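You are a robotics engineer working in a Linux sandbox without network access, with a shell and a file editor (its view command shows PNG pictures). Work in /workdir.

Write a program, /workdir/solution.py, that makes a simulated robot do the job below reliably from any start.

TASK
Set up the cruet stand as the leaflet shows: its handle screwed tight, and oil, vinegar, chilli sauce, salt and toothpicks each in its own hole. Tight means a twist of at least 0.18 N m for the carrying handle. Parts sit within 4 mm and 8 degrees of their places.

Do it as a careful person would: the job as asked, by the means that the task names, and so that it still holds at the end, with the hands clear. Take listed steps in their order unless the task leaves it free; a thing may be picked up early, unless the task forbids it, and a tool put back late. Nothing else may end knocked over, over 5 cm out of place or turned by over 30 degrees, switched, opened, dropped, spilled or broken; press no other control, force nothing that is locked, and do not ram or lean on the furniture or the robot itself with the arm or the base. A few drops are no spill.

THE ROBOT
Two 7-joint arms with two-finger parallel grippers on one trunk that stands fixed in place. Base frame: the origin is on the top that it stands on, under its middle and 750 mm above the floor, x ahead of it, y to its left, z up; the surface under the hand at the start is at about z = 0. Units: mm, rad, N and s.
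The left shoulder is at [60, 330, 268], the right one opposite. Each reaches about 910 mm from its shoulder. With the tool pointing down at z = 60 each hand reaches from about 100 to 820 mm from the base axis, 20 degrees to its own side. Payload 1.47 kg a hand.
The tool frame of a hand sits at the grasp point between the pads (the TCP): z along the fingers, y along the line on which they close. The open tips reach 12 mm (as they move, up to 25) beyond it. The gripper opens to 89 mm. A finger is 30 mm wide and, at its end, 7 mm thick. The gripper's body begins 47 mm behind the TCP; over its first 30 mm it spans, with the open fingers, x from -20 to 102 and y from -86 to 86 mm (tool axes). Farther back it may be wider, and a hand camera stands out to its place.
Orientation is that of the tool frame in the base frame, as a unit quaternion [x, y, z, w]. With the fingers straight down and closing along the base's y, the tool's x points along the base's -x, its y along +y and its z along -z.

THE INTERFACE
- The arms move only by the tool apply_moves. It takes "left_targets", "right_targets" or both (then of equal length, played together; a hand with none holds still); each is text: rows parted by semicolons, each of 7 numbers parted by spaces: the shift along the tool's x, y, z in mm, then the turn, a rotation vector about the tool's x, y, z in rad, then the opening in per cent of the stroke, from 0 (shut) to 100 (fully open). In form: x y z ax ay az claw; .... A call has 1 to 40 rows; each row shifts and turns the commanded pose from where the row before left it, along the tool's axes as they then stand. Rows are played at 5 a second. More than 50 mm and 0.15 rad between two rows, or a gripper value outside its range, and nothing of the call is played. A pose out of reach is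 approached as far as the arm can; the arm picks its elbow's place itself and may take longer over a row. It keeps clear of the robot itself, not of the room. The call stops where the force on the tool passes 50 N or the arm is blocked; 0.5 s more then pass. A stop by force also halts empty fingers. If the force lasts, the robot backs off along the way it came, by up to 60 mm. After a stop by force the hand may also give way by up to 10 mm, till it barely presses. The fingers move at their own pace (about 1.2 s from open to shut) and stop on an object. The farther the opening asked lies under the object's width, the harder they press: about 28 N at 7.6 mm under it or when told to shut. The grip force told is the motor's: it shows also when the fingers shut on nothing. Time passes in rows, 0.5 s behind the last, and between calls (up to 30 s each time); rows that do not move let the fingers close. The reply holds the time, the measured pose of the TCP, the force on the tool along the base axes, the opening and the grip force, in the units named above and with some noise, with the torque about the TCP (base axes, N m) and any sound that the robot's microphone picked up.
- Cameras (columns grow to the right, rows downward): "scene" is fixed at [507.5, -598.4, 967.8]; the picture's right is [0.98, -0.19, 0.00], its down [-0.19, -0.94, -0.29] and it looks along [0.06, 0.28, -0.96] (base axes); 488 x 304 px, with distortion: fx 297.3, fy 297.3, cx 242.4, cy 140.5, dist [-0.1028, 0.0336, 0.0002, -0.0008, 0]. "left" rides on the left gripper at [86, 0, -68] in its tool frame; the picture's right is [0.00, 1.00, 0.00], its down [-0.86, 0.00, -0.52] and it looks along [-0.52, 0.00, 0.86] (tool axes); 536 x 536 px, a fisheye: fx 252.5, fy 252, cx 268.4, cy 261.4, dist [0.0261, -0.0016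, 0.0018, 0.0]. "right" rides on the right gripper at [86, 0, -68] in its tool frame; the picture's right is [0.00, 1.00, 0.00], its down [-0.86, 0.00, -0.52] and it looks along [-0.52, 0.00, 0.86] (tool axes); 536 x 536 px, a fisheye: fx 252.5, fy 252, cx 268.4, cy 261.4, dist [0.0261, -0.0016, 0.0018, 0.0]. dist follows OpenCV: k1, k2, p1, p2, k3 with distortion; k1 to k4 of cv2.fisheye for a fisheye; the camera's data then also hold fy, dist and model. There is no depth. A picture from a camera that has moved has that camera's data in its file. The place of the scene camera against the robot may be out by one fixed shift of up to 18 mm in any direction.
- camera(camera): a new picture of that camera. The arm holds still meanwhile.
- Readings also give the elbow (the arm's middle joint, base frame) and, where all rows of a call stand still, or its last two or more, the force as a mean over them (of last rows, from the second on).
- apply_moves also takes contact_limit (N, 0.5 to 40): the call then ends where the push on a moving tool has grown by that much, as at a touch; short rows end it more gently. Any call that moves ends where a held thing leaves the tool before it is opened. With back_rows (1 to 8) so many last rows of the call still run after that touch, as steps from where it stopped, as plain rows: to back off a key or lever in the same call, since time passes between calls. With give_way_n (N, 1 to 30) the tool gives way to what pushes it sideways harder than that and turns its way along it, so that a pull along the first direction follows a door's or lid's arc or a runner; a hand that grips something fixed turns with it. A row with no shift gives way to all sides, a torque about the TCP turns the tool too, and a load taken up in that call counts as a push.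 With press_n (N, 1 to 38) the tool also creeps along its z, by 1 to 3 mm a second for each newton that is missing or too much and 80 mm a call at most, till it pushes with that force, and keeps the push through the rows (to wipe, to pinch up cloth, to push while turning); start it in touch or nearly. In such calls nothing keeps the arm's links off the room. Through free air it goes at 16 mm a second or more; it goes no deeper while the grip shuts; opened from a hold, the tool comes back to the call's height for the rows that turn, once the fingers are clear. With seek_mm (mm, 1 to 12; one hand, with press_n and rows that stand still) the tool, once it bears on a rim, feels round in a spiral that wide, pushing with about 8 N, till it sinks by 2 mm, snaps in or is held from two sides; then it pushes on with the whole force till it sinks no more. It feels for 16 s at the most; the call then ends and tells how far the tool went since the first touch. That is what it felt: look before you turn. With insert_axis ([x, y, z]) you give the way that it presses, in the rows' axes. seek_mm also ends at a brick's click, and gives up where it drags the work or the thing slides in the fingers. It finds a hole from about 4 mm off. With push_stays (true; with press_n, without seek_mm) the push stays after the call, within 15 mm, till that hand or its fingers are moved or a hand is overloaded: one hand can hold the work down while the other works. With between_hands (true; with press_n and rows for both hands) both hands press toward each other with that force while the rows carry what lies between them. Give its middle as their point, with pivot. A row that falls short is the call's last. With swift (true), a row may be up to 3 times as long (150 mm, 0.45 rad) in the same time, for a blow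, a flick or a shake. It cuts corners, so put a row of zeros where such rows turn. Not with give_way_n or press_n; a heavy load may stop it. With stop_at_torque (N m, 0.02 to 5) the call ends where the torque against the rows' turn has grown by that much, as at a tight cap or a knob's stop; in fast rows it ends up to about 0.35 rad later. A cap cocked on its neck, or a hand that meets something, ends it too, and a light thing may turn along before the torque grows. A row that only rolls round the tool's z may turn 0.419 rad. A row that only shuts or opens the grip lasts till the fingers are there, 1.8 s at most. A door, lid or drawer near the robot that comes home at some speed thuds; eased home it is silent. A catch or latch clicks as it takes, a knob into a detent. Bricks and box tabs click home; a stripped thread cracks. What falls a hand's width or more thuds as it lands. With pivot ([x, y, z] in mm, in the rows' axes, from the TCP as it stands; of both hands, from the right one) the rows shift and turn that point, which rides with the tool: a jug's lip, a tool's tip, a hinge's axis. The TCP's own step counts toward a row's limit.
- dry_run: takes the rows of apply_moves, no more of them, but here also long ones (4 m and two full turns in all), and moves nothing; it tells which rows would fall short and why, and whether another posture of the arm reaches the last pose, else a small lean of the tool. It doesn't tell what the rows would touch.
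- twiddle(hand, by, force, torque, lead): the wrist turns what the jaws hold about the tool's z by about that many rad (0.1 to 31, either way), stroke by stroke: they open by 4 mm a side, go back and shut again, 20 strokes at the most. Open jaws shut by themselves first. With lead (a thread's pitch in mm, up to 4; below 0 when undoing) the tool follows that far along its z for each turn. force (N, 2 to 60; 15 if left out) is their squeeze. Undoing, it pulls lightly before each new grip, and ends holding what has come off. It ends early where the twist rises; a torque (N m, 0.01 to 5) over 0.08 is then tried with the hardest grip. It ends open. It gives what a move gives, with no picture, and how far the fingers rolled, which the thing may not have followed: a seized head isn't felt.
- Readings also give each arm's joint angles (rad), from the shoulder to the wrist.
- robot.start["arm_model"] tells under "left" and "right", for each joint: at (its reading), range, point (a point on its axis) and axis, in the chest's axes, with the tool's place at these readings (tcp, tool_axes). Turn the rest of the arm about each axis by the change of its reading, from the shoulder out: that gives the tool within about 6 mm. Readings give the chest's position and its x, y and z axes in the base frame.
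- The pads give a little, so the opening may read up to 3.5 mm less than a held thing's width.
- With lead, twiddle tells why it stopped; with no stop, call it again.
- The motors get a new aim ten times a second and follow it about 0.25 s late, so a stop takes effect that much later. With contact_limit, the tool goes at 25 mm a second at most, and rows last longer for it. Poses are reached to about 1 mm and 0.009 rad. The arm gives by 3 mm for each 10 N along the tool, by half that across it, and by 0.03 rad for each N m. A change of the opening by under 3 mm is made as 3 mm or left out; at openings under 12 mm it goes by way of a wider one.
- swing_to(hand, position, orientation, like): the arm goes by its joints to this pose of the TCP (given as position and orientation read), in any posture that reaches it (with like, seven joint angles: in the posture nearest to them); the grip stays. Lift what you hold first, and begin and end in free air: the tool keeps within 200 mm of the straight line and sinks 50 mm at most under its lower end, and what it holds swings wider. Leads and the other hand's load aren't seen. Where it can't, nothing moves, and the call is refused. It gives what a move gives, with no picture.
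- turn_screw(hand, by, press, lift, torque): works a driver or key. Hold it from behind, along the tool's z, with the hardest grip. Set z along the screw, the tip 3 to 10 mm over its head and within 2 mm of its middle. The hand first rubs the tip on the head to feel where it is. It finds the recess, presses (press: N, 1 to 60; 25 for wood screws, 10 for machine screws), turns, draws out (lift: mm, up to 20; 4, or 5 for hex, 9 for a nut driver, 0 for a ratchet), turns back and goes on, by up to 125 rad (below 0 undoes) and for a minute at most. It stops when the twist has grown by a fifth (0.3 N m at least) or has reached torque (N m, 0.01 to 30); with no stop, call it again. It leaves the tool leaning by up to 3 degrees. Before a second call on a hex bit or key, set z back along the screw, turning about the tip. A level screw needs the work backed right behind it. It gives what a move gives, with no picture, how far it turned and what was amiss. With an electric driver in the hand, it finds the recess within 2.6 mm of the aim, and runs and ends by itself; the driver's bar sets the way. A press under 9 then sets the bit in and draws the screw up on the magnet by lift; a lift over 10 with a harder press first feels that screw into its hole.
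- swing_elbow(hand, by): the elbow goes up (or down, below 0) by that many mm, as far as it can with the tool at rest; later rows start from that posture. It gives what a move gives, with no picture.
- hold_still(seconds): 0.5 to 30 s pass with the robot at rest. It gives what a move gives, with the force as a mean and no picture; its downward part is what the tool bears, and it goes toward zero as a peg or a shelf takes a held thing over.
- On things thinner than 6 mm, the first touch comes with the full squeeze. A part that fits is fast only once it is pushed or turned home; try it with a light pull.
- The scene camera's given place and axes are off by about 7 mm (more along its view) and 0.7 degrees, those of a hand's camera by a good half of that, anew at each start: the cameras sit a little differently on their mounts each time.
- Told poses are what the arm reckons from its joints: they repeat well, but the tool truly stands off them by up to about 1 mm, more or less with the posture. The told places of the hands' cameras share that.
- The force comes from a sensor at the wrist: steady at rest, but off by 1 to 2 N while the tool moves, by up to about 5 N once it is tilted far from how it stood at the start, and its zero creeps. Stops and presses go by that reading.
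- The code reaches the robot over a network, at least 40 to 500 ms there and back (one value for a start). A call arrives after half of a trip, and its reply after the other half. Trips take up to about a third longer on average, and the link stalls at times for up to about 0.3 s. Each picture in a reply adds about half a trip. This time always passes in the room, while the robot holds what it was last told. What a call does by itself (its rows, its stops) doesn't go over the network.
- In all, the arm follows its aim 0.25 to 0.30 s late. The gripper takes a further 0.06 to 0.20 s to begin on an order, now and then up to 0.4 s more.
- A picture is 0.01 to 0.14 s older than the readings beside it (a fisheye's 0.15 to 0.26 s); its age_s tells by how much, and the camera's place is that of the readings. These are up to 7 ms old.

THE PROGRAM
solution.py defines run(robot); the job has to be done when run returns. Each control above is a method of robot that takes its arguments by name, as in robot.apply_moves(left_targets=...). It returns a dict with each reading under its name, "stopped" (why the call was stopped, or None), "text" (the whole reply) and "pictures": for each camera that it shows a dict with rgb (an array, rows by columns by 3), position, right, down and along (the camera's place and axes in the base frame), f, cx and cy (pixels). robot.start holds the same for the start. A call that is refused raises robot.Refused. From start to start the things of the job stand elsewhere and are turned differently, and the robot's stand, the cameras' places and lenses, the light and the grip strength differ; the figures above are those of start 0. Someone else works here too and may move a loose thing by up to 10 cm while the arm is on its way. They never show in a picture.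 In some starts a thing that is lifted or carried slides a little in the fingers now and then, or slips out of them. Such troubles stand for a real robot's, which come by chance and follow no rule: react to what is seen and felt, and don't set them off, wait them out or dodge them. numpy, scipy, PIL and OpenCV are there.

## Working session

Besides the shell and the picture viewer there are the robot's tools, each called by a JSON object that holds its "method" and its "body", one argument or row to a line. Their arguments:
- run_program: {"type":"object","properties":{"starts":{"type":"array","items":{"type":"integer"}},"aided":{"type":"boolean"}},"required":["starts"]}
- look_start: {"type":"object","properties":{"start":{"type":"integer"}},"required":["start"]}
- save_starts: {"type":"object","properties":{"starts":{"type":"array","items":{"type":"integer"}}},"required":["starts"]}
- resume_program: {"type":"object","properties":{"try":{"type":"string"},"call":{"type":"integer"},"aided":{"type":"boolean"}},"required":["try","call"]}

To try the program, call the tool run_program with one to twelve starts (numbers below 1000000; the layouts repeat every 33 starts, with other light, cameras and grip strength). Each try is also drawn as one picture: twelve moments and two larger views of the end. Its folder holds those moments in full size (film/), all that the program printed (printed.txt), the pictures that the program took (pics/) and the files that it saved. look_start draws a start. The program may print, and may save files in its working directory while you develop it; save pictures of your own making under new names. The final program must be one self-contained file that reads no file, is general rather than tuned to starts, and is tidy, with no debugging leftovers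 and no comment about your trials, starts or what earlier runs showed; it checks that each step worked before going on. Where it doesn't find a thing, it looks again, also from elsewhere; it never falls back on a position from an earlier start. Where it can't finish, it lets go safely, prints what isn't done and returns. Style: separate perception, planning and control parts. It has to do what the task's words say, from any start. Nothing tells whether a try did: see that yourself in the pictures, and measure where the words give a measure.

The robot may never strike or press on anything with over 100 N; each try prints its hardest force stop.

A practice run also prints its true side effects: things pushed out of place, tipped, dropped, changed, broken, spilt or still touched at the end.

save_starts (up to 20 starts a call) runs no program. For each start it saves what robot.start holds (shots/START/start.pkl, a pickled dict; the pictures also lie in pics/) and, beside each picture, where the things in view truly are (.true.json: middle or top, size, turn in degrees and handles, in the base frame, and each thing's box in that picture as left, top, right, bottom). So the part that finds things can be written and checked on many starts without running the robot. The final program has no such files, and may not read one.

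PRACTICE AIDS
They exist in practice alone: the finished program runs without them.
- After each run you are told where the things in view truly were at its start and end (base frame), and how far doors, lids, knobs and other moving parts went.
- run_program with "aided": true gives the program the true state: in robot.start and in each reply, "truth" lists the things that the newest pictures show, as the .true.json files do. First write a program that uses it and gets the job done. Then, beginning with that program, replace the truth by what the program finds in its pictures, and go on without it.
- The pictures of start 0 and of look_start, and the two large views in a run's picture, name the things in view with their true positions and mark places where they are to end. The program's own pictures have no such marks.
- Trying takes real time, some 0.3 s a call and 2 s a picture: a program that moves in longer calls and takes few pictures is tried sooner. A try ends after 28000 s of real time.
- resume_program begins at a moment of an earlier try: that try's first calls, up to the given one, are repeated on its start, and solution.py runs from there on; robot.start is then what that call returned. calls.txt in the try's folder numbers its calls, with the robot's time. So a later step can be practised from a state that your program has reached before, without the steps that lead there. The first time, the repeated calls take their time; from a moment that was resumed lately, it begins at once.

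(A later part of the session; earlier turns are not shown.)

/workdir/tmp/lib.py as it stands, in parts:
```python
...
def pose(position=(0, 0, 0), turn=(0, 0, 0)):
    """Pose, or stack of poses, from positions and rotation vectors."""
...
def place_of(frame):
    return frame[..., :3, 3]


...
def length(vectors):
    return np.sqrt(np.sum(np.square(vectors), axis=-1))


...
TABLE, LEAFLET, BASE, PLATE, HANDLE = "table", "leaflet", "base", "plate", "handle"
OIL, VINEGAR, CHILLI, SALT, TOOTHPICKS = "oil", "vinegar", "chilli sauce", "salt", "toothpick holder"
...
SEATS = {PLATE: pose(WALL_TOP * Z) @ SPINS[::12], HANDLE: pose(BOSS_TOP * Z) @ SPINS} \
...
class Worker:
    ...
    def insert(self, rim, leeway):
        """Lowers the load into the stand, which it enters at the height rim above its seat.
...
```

{"method": "run_program", "body": {
  "starts": [365,367,368,370,373,376,379,382,385,388,391,394]
}}

```text
start 365: the program ran to its end; ended at 664 s after 386 calls; force stops 0; side effects: none; picture: runs/049_start365/film.png
truly, at the start (base frame, mm): cruet base middle [458.0, 342.0, 37.0], turned -55.0 degrees; cruet plate middle [613.0, 198.0, 10.0], turned 55.0 degrees; olive oil cruet middle [419.0, 606.0, 63.0], turned -161.0 degrees; vinegar cruet middle [302.0, 319.0, 63.0], turned -140.0 degrees; chilli sauce cruet middle [272.0, 429.0, 48.0], turned -143.0 degrees; salt shaker middle [355.0, 474.0, 35.0], turned -159.0 degrees; toothpick holder middle [657.0, 420.0, 38.0], turned -71.0 degrees; carrying handle middle [516.0, 522.0, 14.0], turned 171.0 degrees; leaflet middle [307.0, 58.0, 133.0], turned 133.0 degrees
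truly, at the end (base frame, mm): cruet base middle [458.0, 342.0, 37.0], turned -55.0 degrees; cruet plate middle [457.0, 341.0, 52.0], turned 125.0 degrees; olive oil cruet middle [468.0, 284.0, 77.0], turned -113.0 degrees; vinegar cruet middle [407.0, 370.0, 77.0], turned 150.0 degrees; chilli sauce cruet middle [486.0, 361.0, 62.0], turned -123.0 degrees; salt shaker middle [515.0, 314.0, 49.0], turned -110.0 degrees; toothpick holder middle [451.0, 406.0, 52.0], turned -141.0 degrees; carrying handle middle [458.0, 342.0, 117.0], turned 150.0 degrees; leaflet middle [307.0, 58.0, 133.0], turned 133.0 degrees
All parts are in their places. The handle is tight, at 0.25 N m.

start 367: the program ran to its end; ended at 759 s after 440 calls; force stops 0; side effects: none; picture: runs/049_start367/film.png
truly, at the start (base frame, mm): cruet base middle [429.0, -304.0, 37.0], turned 44.0 degrees; cruet plate middle [294.0, -480.0, 10.0], turned 115.0 degrees; olive oil cruet middle [600.0, -186.0, 63.0], turned 15.0 degrees; vinegar cruet middle [407.0, -156.0, 63.0], turned -152.0 degrees; chilli sauce cruet middle [712.0, -283.0, 48.0], turned -150.0 degrees; salt shaker middle [456.0, -53.0, 35.0], turned -148.0 degrees; toothpick holder middle [728.0, -179.0, 38.0], turned 71.0 degrees; carrying handle middle [627.0, -338.0, 14.0], turned 84.0 degrees; leaflet middle [229.0, -41.0, 133.0], turned 39.0 degrees
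truly, at the end (base frame, mm): cruet base middle [428.0, -300.0, 37.0], turned 41.0 degrees; cruet plate middle [427.0, -300.0, 52.0], turned 41.0 degrees; olive oil cruet middle [372.0, -317.0, 77.0], turned 24.0 degrees; vinegar cruet middle [450.0, -249.0, 77.0], turned -83.0 degrees; chilli sauce cruet middle [450.0, -328.0, 62.0], turned -81.0 degrees; salt shaker middle [406.0, -361.0, 49.0], turned -167.0 degrees; toothpick holder middle [490.0, -288.0, 52.0], turned -98.0 degrees; carrying handle middle [428.0, -300.0, 117.0], turned -98.0 degrees; leaflet middle [229.0, -41.0, 133.0], turned 39.0 degrees
Setback: the oil is not in the fingers.
Setback: the vinegar is not in the fingers.
All parts are in their places. The handle is tight, at 0.25 N m.

start 368: the program ran to its end; ended at 587 s after 347 calls; force stops 0; side effects: none; picture: runs/049_start368/film.png
truly, at the start (base frame, mm): cruet base middle [484.0, -249.0, 37.0], turned -61.0 degrees; cruet plate middle [267.0, -414.0, 10.0], turned -129.0 degrees; olive oil cruet middle [755.0, -282.0, 63.0], turned -174.0 degrees; vinegar cruet middle [672.0, -232.0, 63.0], turned 174.0 degrees; chilli sauce cruet middle [633.0, -356.0, 48.0], turned 122.0 degrees; salt shaker middle [436.0, -429.0, 35.0], turned -118.0 degrees; toothpick holder middle [637.0, -153.0, 38.0], turned 157.0 degrees; carrying handle middle [586.0, -421.0, 14.0], turned -31.0 degrees; leaflet middle [256.0, -76.0, 133.0], turned 61.0 degrees
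truly, at the end (base frame, mm): cruet base middle [483.0, -251.0, 37.0], turned -62.0 degrees; cruet plate middle [483.0, -251.0, 52.0], turned -62.0 degrees; olive oil cruet middle [479.0, -194.0, 77.0], turned 93.0 degrees; vinegar cruet middle [528.0, -286.0, 77.0], turned 96.0 degrees; chilli sauce cruet middle [451.0, -268.0, 62.0], turned 60.0 degrees; salt shaker middle [428.0, -216.0, 49.0], turned -149.0 degrees; toothpick holder middle [481.0, -316.0, 52.0], turned 156.0 degrees; carrying handle middle [483.0, -251.0, 117.0], turned -78.0 degrees; leaflet middle [256.0, -76.0, 133.0], turned 61.0 degrees
All parts are in their places. The handle is tight, at 0.27 N m.

start 370: the program ran to its end; ended at 725 s after 380 calls; force stops 0; side effects: none; picture: runs/049_start370/film.png
truly, at the start (base frame, mm): cruet base middle [450.0, -296.0, 37.0], turned 69.0 degrees; cruet plate middle [401.0, -591.0, 10.0], turned -128.0 degrees; olive oil cruet middle [564.0, -110.0, 63.0], turned -36.0 degrees; vinegar cruet middle [725.0, -313.0, 63.0], turned -162.0 degrees; chilli sauce cruet middle [673.0, -176.0, 48.0], turned 87.0 degrees; salt shaker middle [602.0, -369.0, 35.0], turned 162.0 degrees; toothpick holder middle [585.0, -440.0, 38.0], turned 138.0 degrees; carrying handle middle [616.0, -233.0, 14.0], turned 131.0 degrees; leaflet middle [289.0, -87.0, 133.0], turned 41.0 degrees
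truly, at the end (base frame, mm): cruet base middle [449.0, -295.0, 37.0], turned 70.0 degrees; cruet plate middle [449.0, -295.0, 52.0], turned -110.0 degrees; olive oil cruet middle [488.0, -256.0, 77.0], turned -41.0 degrees; vinegar cruet middle [453.0, -352.0, 77.0], turned -165.0 degrees; chilli sauce cruet middle [416.0, -282.0, 62.0], turned 17.0 degrees; salt shaker middle [438.0, -231.0, 49.0], turned 97.0 degrees; toothpick holder middle [400.0, -336.0, 52.0], turned -107.0 degrees; carrying handle middle [449.0, -295.0, 117.0], turned -85.0 degrees; leaflet middle [289.0, -87.0, 133.0], turned 41.0 degrees
All parts are in their places. The handle is tight, at 0.27 N m.

start 373: the program ran to its end; ended at 811 s after 484 calls; force stops 0; side effects: none; picture: runs/049_start373/film.png
truly, at the start (base frame, mm): cruet base middle [467.0, 325.0, 37.0], turned 135.0 degrees; cruet plate middle [692.0, 263.0, 10.0], turned -144.0 degrees; olive oil cruet middle [292.0, 569.0, 63.0], turned 177.0 degrees; vinegar cruet middle [597.0, 415.0, 63.0], turned -99.0 degrees; chilli sauce cruet middle [347.0, 454.0, 48.0], turned -165.0 degrees; salt shaker middle [399.0, 634.0, 35.0], turned 171.0 degrees; toothpick holder middle [394.0, 497.0, 38.0], turned -94.0 degrees; carrying handle middle [575.0, 116.0, 14.0], turned -106.0 degrees; leaflet middle [257.0, 85.0, 133.0], turned 118.0 degrees
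truly, at the end (base frame, mm): cruet base middle [467.0, 324.0, 37.0], turned 137.0 degrees; cruet plate middle [468.0, 324.0, 52.0], turned -43.0 degrees; olive oil cruet middle [447.0, 376.0, 77.0], turned 59.0 degrees; vinegar cruet middle [522.0, 304.0, 77.0], turned -39.0 degrees; chilli sauce cruet middle [443.0, 297.0, 62.0], turned 12.0 degrees; salt shaker middle [404.0, 339.0, 49.0], turned -111.0 degrees; toothpick holder middle [486.0, 262.0, 52.0], turned 97.0 degrees; carrying handle middle [467.0, 324.0, 117.0], turned -102.0 degrees; leaflet middle [257.0, 85.0, 133.0], turned 118.0 degrees
Setback: the plate is not in the fingers.
Setback: the plate is not in the fingers.
Setback: the chilli sauce is not in the fingers.
All parts are in their places. The handle is tight, at 0.32 N m.

start 376: the program ran to its end; ended at 641 s after 368 calls; force stops 0; side effects: none; picture: runs/049_start376/film.png
truly, at the start (base frame, mm): cruet base middle [392.0, -316.0, 37.0], turned 130.0 degrees; cruet plate middle [357.0, -533.0, 10.0], turned -30.0 degrees; olive oil cruet middle [678.0, -181.0, 63.0], turned -141.0 degrees; vinegar cruet middle [440.0, -148.0, 63.0], turned 73.0 degrees; chilli sauce cruet middle [644.0, -236.0, 48.0], turned 47.0 degrees; salt shaker middle [552.0, -144.0, 35.0], turned -9.0 degrees; toothpick holder middle [519.0, -427.0, 38.0], turned -162.0 degrees; carrying handle middle [568.0, -289.0, 14.0], turned 25.0 degrees; leaflet middle [311.0, -38.0, 133.0], turned 43.0 degrees
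truly, at the end (base frame, mm): cruet base middle [391.0, -316.0, 37.0], turned 132.0 degrees; cruet plate middle [391.0, -316.0, 52.0], turned -48.0 degrees; olive oil cruet middle [374.0, -262.0, 77.0], turned 79.0 degrees; vinegar cruet middle [442.0, -338.0, 77.0], turned 129.0 degrees; chilli sauce cruet middle [363.0, -339.0, 62.0], turned -1.0 degrees; salt shaker middle [329.0, -295.0, 49.0], turned 77.0 degrees; toothpick holder middle [404.0, -378.0, 52.0], turned 119.0 degrees; carrying handle middle [391.0, -316.0, 117.0], turned -95.0 degrees; leaflet middle [311.0, -38.0, 133.0], turned 43.0 degrees
All parts are in their places. The handle is tight, at 0.25 N m.

start 379: the program ran to its end; ended at 735 s after 414 calls; force stops 0; side effects: none; picture: runs/049_start379/film.png
truly, at the start (base frame, mm): cruet base middle [467.0, -325.0, 37.0], turned 45.0 degrees; cruet plate middle [362.0, -545.0, 10.0], turned 107.0 degrees; olive oil cruet middle [568.0, -68.0, 63.0], turned -55.0 degrees; vinegar cruet middle [564.0, -182.0, 63.0], turned 14.0 degrees; chilli sauce cruet middle [754.0, -191.0, 48.0], turned -107.0 degrees; salt shaker middle [701.0, -291.0, 35.0], turned -129.0 degrees; toothpick holder middle [614.0, -332.0, 38.0], turned -146.0 degrees; carrying handle middle [574.0, -426.0, 14.0], turned 14.0 degrees; leaflet middle [284.0, -115.0, 133.0], turned 37.0 degrees
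truly, at the end (base frame, mm): cruet base middle [469.0, -327.0, 37.0], turned 42.0 degrees; cruet plate middle [468.0, -327.0, 52.0], turned -139.0 degrees; olive oil cruet middle [522.0, -312.0, 77.0], turned -148.0 degrees; vinegar cruet middle [445.0, -381.0, 77.0], turned 42.0 degrees; chilli sauce cruet middle [444.0, -301.0, 62.0], turned -150.0 degrees; salt shaker middle [489.0, -266.0, 49.0], turned 9.0 degrees; toothpick holder middle [407.0, -340.0, 52.0], turned -144.0 degrees; carrying handle middle [469.0, -327.0, 117.0], turned -132.0 degrees; leaflet middle [284.0, -115.0, 133.0], turned 37.0 degrees
Setback: the salt is not in the fingers.
All parts are in their places. The handle is tight, at 0.26 N m.

start 382: the program ran to its end; ended at 789 s after 440 calls; force stops 0; side effects: none; picture: runs/049_start382/film.png
truly, at the start (base frame, mm): cruet base middle [525.0, -293.0, 37.0], turned -129.0 degrees; cruet plate middle [314.0, -403.0, 10.0], turned 148.0 degrees; olive oil cruet middle [647.0, -104.0, 63.0], turned -167.0 degrees; vinegar cruet middle [701.0, -202.0, 63.0], turned 47.0 degrees; chilli sauce cruet middle [447.0, -182.0, 48.0], turned -119.0 degrees; salt shaker middle [609.0, -380.0, 35.0], turned -130.0 degrees; toothpick holder middle [513.0, -95.0, 38.0], turned 151.0 degrees; carrying handle middle [389.0, -562.0, 14.0], turned 73.0 degrees; leaflet middle [227.0, -71.0, 133.0], turned 46.0 degrees
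truly, at the end (base frame, mm): cruet base middle [523.0, -290.0, 37.0], turned -129.0 degrees; cruet plate middle [524.0, -290.0, 52.0], turned 51.0 degrees; olive oil cruet middle [471.0, -316.0, 77.0], turned 166.0 degrees; vinegar cruet middle [538.0, -236.0, 77.0], turned 115.0 degrees; chilli sauce cruet middle [552.0, -312.0, 62.0], turned 115.0 degrees; salt shaker middle [514.0, -354.0, 49.0], turned 25.0 degrees; toothpick holder middle [584.0, -267.0, 52.0], turned 37.0 degrees; carrying handle middle [523.0, -290.0, 117.0], turned -148.0 degrees; leaflet middle [227.0, -71.0, 133.0], turned 46.0 degrees
Setback: the plate is no longer where it was.
All parts are in their places. The handle is tight, at 0.26 N m.

start 385: the program ran to its end; ended at 693 s after 402 calls; force stops 0; side effects: none; picture: runs/049_start385/film.png
truly, at the start (base frame, mm): cruet base middle [455.0, -278.0, 37.0], turned -47.0 degrees; cruet plate middle [298.0, -429.0, 10.0], turned 106.0 degrees; olive oil cruet middle [694.0, -403.0, 63.0], turned 179.0 degrees; vinegar cruet middle [762.0, -216.0, 63.0], turned -132.0 degrees; chilli sauce cruet middle [573.0, -393.0, 48.0], turned -151.0 degrees; salt shaker middle [567.0, -116.0, 35.0], turned -105.0 degrees; toothpick holder middle [621.0, -192.0, 38.0], turned -176.0 degrees; carrying handle middle [511.0, -510.0, 14.0], turned 176.0 degrees; leaflet middle [294.0, -76.0, 133.0], turned 45.0 degrees
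truly, at the end (base frame, mm): cruet base middle [455.0, -278.0, 37.0], turned -46.0 degrees; cruet plate middle [454.0, -278.0, 52.0], turned 134.0 degrees; olive oil cruet middle [473.0, -332.0, 77.0], turned 62.0 degrees; vinegar cruet middle [402.0, -258.0, 77.0], turned -163.0 degrees; chilli sauce cruet middle [479.0, -253.0, 62.0], turned -148.0 degrees; salt shaker middle [515.0, -296.0, 49.0], turned -91.0 degrees; toothpick holder middle [438.0, -214.0, 52.0], turned 123.0 degrees; carrying handle middle [455.0, -278.0, 117.0], turned -60.0 degrees; leaflet middle [294.0, -76.0, 133.0], turned 45.0 degrees
Setback: the plate is not in the fingers.
Setback: the handle didn't come to rest in its place.
All parts are in their places. The handle is tight, at 0.26 N m.

start 388: the program ran to its end; ended at 752 s after 437 calls; force stops 0; side effects: none; picture: runs/049_start388/film.png
truly, at the start (base frame, mm): cruet base middle [492.0, -318.0, 37.0], turned 67.0 degrees; cruet plate middle [242.0, -419.0, 10.0], turned 49.0 degrees; olive oil cruet middle [627.0, -117.0, 63.0], turned 121.0 degrees; vinegar cruet middle [444.0, -86.0, 63.0], turned 91.0 degrees; chilli sauce cruet middle [576.0, -51.0, 48.0], turned -59.0 degrees; salt shaker middle [518.0, -22.0, 35.0], turned 137.0 degrees; toothpick holder middle [500.0, 67.0, 38.0], turned -9.0 degrees; carrying handle middle [332.0, -200.0, 14.0], turned 92.0 degrees; leaflet middle [202.0, -69.0, 133.0], turned 39.0 degrees
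truly, at the end (base frame, mm): cruet base middle [493.0, -318.0, 37.0], turned 72.0 degrees; cruet plate middle [492.0, -318.0, 52.0], turned 72.0 degrees; olive oil cruet middle [454.0, -361.0, 77.0], turned 13.0 degrees; vinegar cruet middle [485.0, -261.0, 77.0], turned -26.0 degrees; chilli sauce cruet middle [526.0, -328.0, 62.0], turned -2.0 degrees; salt shaker middle [506.0, -381.0, 49.0], turned 136.0 degrees; toothpick holder middle [541.0, -274.0, 52.0], turned 105.0 degrees; carrying handle middle [493.0, -318.0, 117.0], turned -124.0 degrees; leaflet middle [202.0, -69.0, 133.0], turned 39.0 degrees
Setback: the plate is no longer where it was.
Setback: the plate is not in the fingers.
All parts are in their places. The handle is tight, at 0.29 N m.

start 391: the program ran to its end; ended at 600 s after 338 calls; force stops 0; side effects: none; picture: runs/049_start391/film.png
truly, at the start (base frame, mm): cruet base middle [399.0, 288.0, 37.0], turned 111.0 degrees; cruet plate middle [684.0, 221.0, 10.0], turned -179.0 degrees; olive oil cruet middle [466.0, 443.0, 63.0], turned 72.0 degrees; vinegar cruet middle [302.0, 424.0, 63.0], turned -97.0 degrees; chilli sauce cruet middle [351.0, 476.0, 48.0], turned -38.0 degrees; salt shaker middle [462.0, 582.0, 35.0], turned 98.0 degrees; toothpick holder middle [544.0, 367.0, 38.0], turned -148.0 degrees; carrying handle middle [543.0, 497.0, 14.0], turned -26.0 degrees; leaflet middle [308.0, 39.0, 133.0], turned 130.0 degrees
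truly, at the end (base frame, mm): cruet base middle [400.0, 288.0, 37.0], turned 115.0 degrees; cruet plate middle [400.0, 287.0, 52.0], turned 115.0 degrees; olive oil cruet middle [400.0, 229.0, 77.0], turned 114.0 degrees; vinegar cruet middle [356.0, 325.0, 77.0], turned -178.0 degrees; chilli sauce cruet middle [432.0, 302.0, 62.0], turned -28.0 degrees; salt shaker middle [452.0, 251.0, 49.0], turned 2.0 degrees; toothpick holder middle [406.0, 352.0, 52.0], turned 163.0 degrees; carrying handle middle [400.0, 288.0, 117.0], turned -75.0 degrees; leaflet middle [308.0, 39.0, 133.0], turned 130.0 degrees
All parts are in their places. The handle is tight, at 0.27 N m.

start 394: the program ran to its end; ended at 806 s after 405 calls; force stops 0; side effects: none; picture: runs/049_start394/film.png
truly, at the start (base frame, mm): cruet base middle [467.0, 325.0, 37.0], turned 135.0 degrees; cruet plate middle [700.0, 299.0, 10.0], turned -40.0 degrees; olive oil cruet middle [473.0, 480.0, 63.0], turned 27.0 degrees; vinegar cruet middle [579.0, 419.0, 63.0], turned 31.0 degrees; chilli sauce cruet middle [225.0, 517.0, 48.0], turned 60.0 degrees; salt shaker middle [545.0, 185.0, 35.0], turned 63.0 degrees; toothpick holder middle [216.0, 352.0, 38.0], turned -86.0 degrees; carrying handle middle [443.0, 600.0, 14.0], turned -159.0 degrees; leaflet middle [314.0, 43.0, 133.0], turned 133.0 degrees
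truly, at the end (base frame, mm): cruet base middle [469.0, 325.0, 37.0], turned 140.0 degrees; cruet plate middle [469.0, 325.0, 52.0], turned -40.0 degrees; olive oil cruet middle [445.0, 376.0, 77.0], turned -63.0 degrees; vinegar cruet middle [524.0, 309.0, 77.0], turned 82.0 degrees; chilli sauce cruet middle [446.0, 297.0, 62.0], turned -116.0 degrees; salt shaker middle [406.0, 336.0, 49.0], turned 128.0 degrees; toothpick holder middle [492.0, 264.0, 52.0], turned 157.0 degrees; carrying handle middle [469.0, 325.0, 117.0], turned 149.0 degrees; leaflet middle [314.0, 43.0, 133.0], turned 133.0 degrees
Setback: the handle is no longer where it was.
Setback: the oil is not in the fingers.
All parts are in their places. The handle is tight, at 0.29 N m.
```

```bash
cd /workdir; ls runs/049_start379 runs/049_start379/film | head -40; cat > dev/measure049.py <<'E'
import sys;sys.path.insert(0,'tmp')
from lib import *
D={365:[(458,342,-55),(457,341,125),(468,284),(407,370),(486,361),(515,314),(451,406),(458,342)],
367:[(428,-300,41),(427,-300,41),(372,-317),(450,-249),(450,-328),(406,-361),(490,-288),(428,-300)],
368:[(483,-251,-62),(483,-251,-62),(479,-194),(528,-286),(451,-268),(428,-216),(481,-316),(483,-251)],
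370:[(449,-295,70),(449,-295,-110),(488,-256),(453,-352),(416,-282),(438,-231),(400,-336),(449,-295)],
373:[(467,324,137),(468,324,-43),(447,376),(522,304),(443,297),(404,339),(486,262),(467,324)],
376:[(391,-316,132),(391,-316,-48),(374,-262),(442,-338),(363,-339),(329,-295),(404,-378),(391,-316)],
379:[(469,-327,42),(468,-327,-139),(522,-312),(445,-381),(444,-301),(489,-266),(407,-340),(469,-327)],
382:[(523,-290,-129),(524,-290,51),(471,-316),(538,-236),(552,-312),(514,-354),(584,-267),(523,-290)],
385:[(455,-278,-46),(454,-278,134),(473,-332),(402,-258),(479,-253),(515,-296),(438,-214),(455,-278)],
388:[(493,-318,72),(492,-318,72),(454,-361),(485,-261),(526,-328),(506,-381),(541,-274),(493,-318)],
391:[(400,288,115),(400,287,115),(400,229),(356,325),(432,302),(452,251),(406,352),(400,288)],
394:[(469,325,140),(469,325,-40),(445,376),(524,309),(446,297),(406,336),(492,264),(469,325)]}
for s,d in D.items():
    P=pose((*d[1][:2],0),np.radians(d[1][2])*Z)
    print(s,'plate',round(float(length(np.subtract(d[0][:2],d[1][:2]))),1),[round(float(length((place_of(P@SEATS[n][0])[:2]-p))),1) for n,p in zip((OIL,VINEGAR,CHILLI,SALT,TOOTHPICKS,HANDLE),d[2:])])
E
python dev/measure049.py
```

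```text
runs/049_start379:
calls.txt
film
film.png
pics
printed.txt
solution.py

runs/049_start379/film:
00_0s.png
01_25s.png
02_77s.png
03_114s.png
04_145s.png
05_190s.png
06_236s.png
07_296s.png
08_368s.png
09_480s.png
10_616s.png
11_735s.png
365 plate 1.4 [1.0, 0.5, 0.8, 0.6, 0.8, 1.4]
367 plate 1.0 [1.0, 1.3, 1.0, 0.3, 0.6, 1.0]
368 plate 0.0 [0.8, 0.7, 0.2, 0.7, 0.5, 0.0]
370 plate 0.0 [2.1, 0.8, 1.1, 0.4, 0.7, 0.0]
373 plate 1.0 [1.2, 2.1, 0.8, 1.2, 1.2, 1.0]
376 plate 0.0 [0.7, 1.7, 1.7, 1.1, 1.2, 0.0]
379 plate 1.0 [1.4, 1.8, 1.2, 0.3, 2.3, 1.0]
382 plate 1.0 [1.8, 1.5, 0.7, 0.5, 0.4, 1.0]
385 plate 1.0 [0.2, 1.6, 0.9, 0.9, 1.5, 1.0]
388 plate 1.0 [1.3, 0.3, 1.1, 0.9, 1.4, 1.0]
391 plate 1.0 [0.8, 1.1, 0.7, 1.4, 1.0, 1.0]
394 plate 0.0 [0.9, 1.0, 0.4, 0.7, 0.8, 0.0]
```

```bash
cd /workdir; ls runs/049_start379/pics | tail -8; python - <<'E'
import cv2,glob,numpy as np
tiles=[]
for s in (365,367,368,370,373,376,379,382,385,388,391,394):
    f=sorted(glob.glob(f'runs/049_start{s}/pics/*.png'),key=lambda p:int(p.split('/')[-1].split('_')[0]))
    im=cv2.imread(f[-1]);h,w=im.shape[:2]
    c=im[h//2-115:h//2+65,w//2-90:w//2+90]
    c=np.uint8(255*(cv2.resize(c,None,fx=2.2,fy=2.2,interpolation=cv2.INTER_CUBIC).clip(0,255)/255)**.7)
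    cv2.putText(c,str(s),(5,22),0,.7,(0,255,255),2);tiles.append(c)
cv2.imwrite('tmp/ends049.png',np.vstack([np.hstack(tiles[i:i+4]) for i in (0,4,8)]))
E
```

```text
448_right.json
448_right.png
453_right.json
453_right.png
456_right.json
456_right.png
459_right.json
459_right.png
```

View /workdir/tmp/ends049.png

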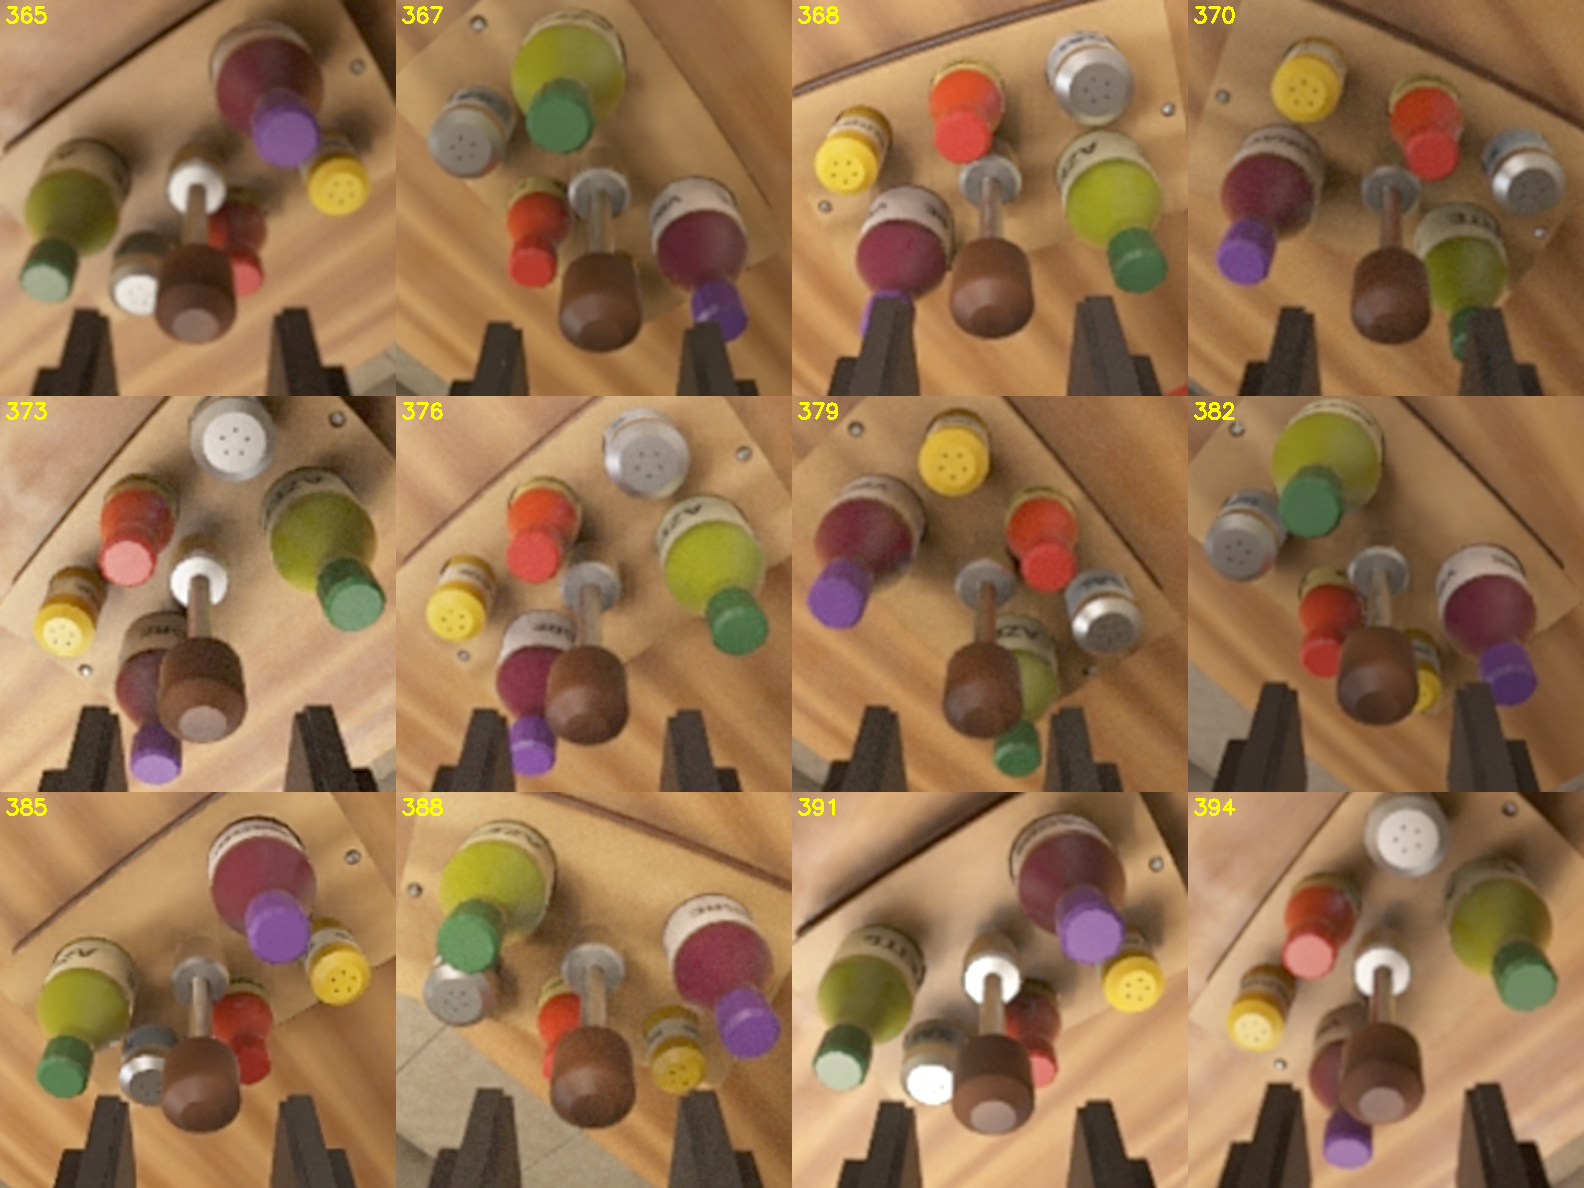

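```bash
cd /workdir; cmp solution.py tmp/final_b.py && echo same; sed -n 1,30p solution.py; sed -n 182,250p solution.py; grep -nE "open\(|pickle|imwrite|truth|sleep|TODO|debug|trial|start [0-9]" solution.py; grep -n "print(" solution.py
```

```text
same
"""Sets up the cruet stand as its leaflet shows: plate onto the base, handle screwed
tight, then oil and vinegar, then toothpicks, salt and chilli sauce into their holes.

The file has five parts: models, perception, planning, control, and the job itself.
Lengths are in mm and angles in rad; a pose is a 4 x 4 matrix in the robot's base frame.
"""
from collections import namedtuple
from contextlib import contextmanager, suppress
from functools import partial
from itertools import chain

import cv2
import numpy as np
from scipy.sparse.csgraph import dijkstra
from scipy.spatial import cKDTree
from scipy.spatial.transform import Rotation

# ======================================================================================
# MODELS: poses, the shapes of the things, the shape and joints of the robot
# ======================================================================================

X, Y, Z = np.eye(3)


def pose(position=(0, 0, 0), turn=(0, 0, 0)):
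    """Pose, or stack of poses, from positions and rotation vectors."""
    position, turn = np.broadcast_arrays(np.asarray(position, float), np.asarray(turn, float))
    result = np.zeros(position.shape[:-1] + (4, 4))
    rotation = Rotation.from_rotvec(turn.reshape(-1, 3).copy()).as_matrix()
    result[..., :3, :3] = rotation.reshape(position.shape[:-1] + (3, 3))
        low, high = self.boxes[0]
        radius = (high[2] - low[2]) / 2
        sheet = grid(*[np.linspace(low[i] + radius, high[i] - radius, count) for i, count in enumerate((11, 7))])
        return np.c_[sheet, np.full((len(sheet), 2), radius)]


TABLE, LEAFLET, BASE, PLATE, HANDLE = "table", "leaflet", "base", "plate", "handle"
OIL, VINEGAR, CHILLI, SALT, TOOTHPICKS = "oil", "vinegar", "chilli sauce", "salt", "toothpick holder"
CONDIMENTS = (OIL, VINEGAR, TOOTHPICKS, SALT, CHILLI)  # in the leaflet's order

# The leaflet's plan: where each condiment's hole lies in the plate, and its radius.
HOLES = {OIL: (-52, 24, 23.7), VINEGAR: (52, 24, 23.7), SALT: (-56, -32, 18.2),
         CHILLI: (0, -36, 17.7), TOOTHPICKS: (56, -32, 15.3)}
FLOOR_TOP, WALL_TOP, STUD_TOP = 14.0, 42.0, 74.0
PLATE_THICKNESS, BOSS_TOP = 8.0, 20.0
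LEAFLET_LEAN = 0.5

# Where each part belongs: the plate on the base, and all others on the plate.
SEATS = {PLATE: pose(WALL_TOP * Z) @ SPINS[::12], HANDLE: pose(BOSS_TOP * Z) @ SPINS} \
    | {name: pose((*HOLES[name][:2], FLOOR_TOP - WALL_TOP)) @ SPINS for name in CONDIMENTS}

CRUET = Shape(turned=[(0, 0, [(1.5, 22.2), (38, 22.5), (69.3, 22.5), (98, 9), (108.5, 9), (108.5, 10.8),
                              (123.8, 10.8)])])
SHAPES = {
    BASE: Shape(boxes=[((-99.5, -60, 0), (99.5, 60, 12)), ((87.5, -55, 12), (99, 55, 41.3)),
                       ((-99, -55, 12), (-87.5, 55, 41.3))],
                turned=[(0, 0, [(12, 8.8), (41, 8.8), (41, 3.4), (73.5, 3.4)]),
                        (-93, 0, [(41.3, 2.1), (49.5, 2.1)]), (93, 0, [(41.3, 2.1), (49.5, 2.1)])]),
    PLATE: Shape(boxes=[((-100, -60, 0), (100, 60, 8))], turned=[(0, 0, [(8, 11.8), (20, 11.8)])],
                 bores=[(*hole, 8) for hole in HOLES.values()] + [(-93, 0, 3.7, 8), (93, 0, 3.7, 8), (0, 0, 5.3, 20)]),
    HANDLE: Shape(turned=[(0, 0, [(0, 13.8), (16.3, 13.8), (16.3, 4.6), (75, 4.6), (81.5, 13.7), (104, 13.7),
                                  (110, 7)])]),
    OIL: CRUET,
    VINEGAR: CRUET,
    CHILLI: Shape(turned=[(0, 0, [(1.7, 16.3), (28.9, 16.6), (52.7, 16.6), (74.7, 9), (82.5, 9), (82.5, 10.8),
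                                  (93.6, 10.8)])]),
    SALT: Shape(turned=[(0, 0, [(1.8, 16.9), (40, 17.1), (58, 17), (66, 17), (70, 12)])]),
    TOOTHPICKS: Shape(turned=[(0, 0, [(1.7, 14), (46, 14.2), (62, 14.2), (72, 14), (76.2, 9)])]),
    LEAFLET: Shape(boxes=[((-210, 0, -5), (210, 299, 0)), ((-150, 40, -110), (150, 170, 0))]),
}


def lying(name, x, y, direction):
    """Pose of a round thing on its side, with its middle over (x, y) and its top toward direction."""
    shape = SHAPES[name]
    return pose((x, y, shape.radius), direction * Z) @ spin(np.pi / 2, Y) @ pose(-shape.middle)


def middle_of(name, frame):
    return transform(frame, [SHAPES[name].middle])[..., 0, :]


def balls_of(name, frame):
    balls = SHAPES[name].balls
    return np.c_[transform(frame, balls[:, :3]), balls[:, 3]]


def shift(name, before, after):
    """How far the farthest part of a thing has moved between two poses."""
    points = SHAPES[name].balls[:, :3]
    return length(transform(after, points) - transform(before, points)).max()


FULL_OPENING = 89.0
POINTING_DOWN = spin(np.pi, Y)
CAMERA_MOUNT = pose((86, 0, -68), -0.5435 * Y)


def fingertip(opening):
1868:            print(f"Setback: {setback}.")
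1885:                print(f"All parts are in their places. The handle is {verdict}, at {worker.twist:.2f} N m.")
1888:        print(f"Giving up: {setback}.")
1890:    print(f"Not done: {', '.join(undone) or 'the last check'}.")
```

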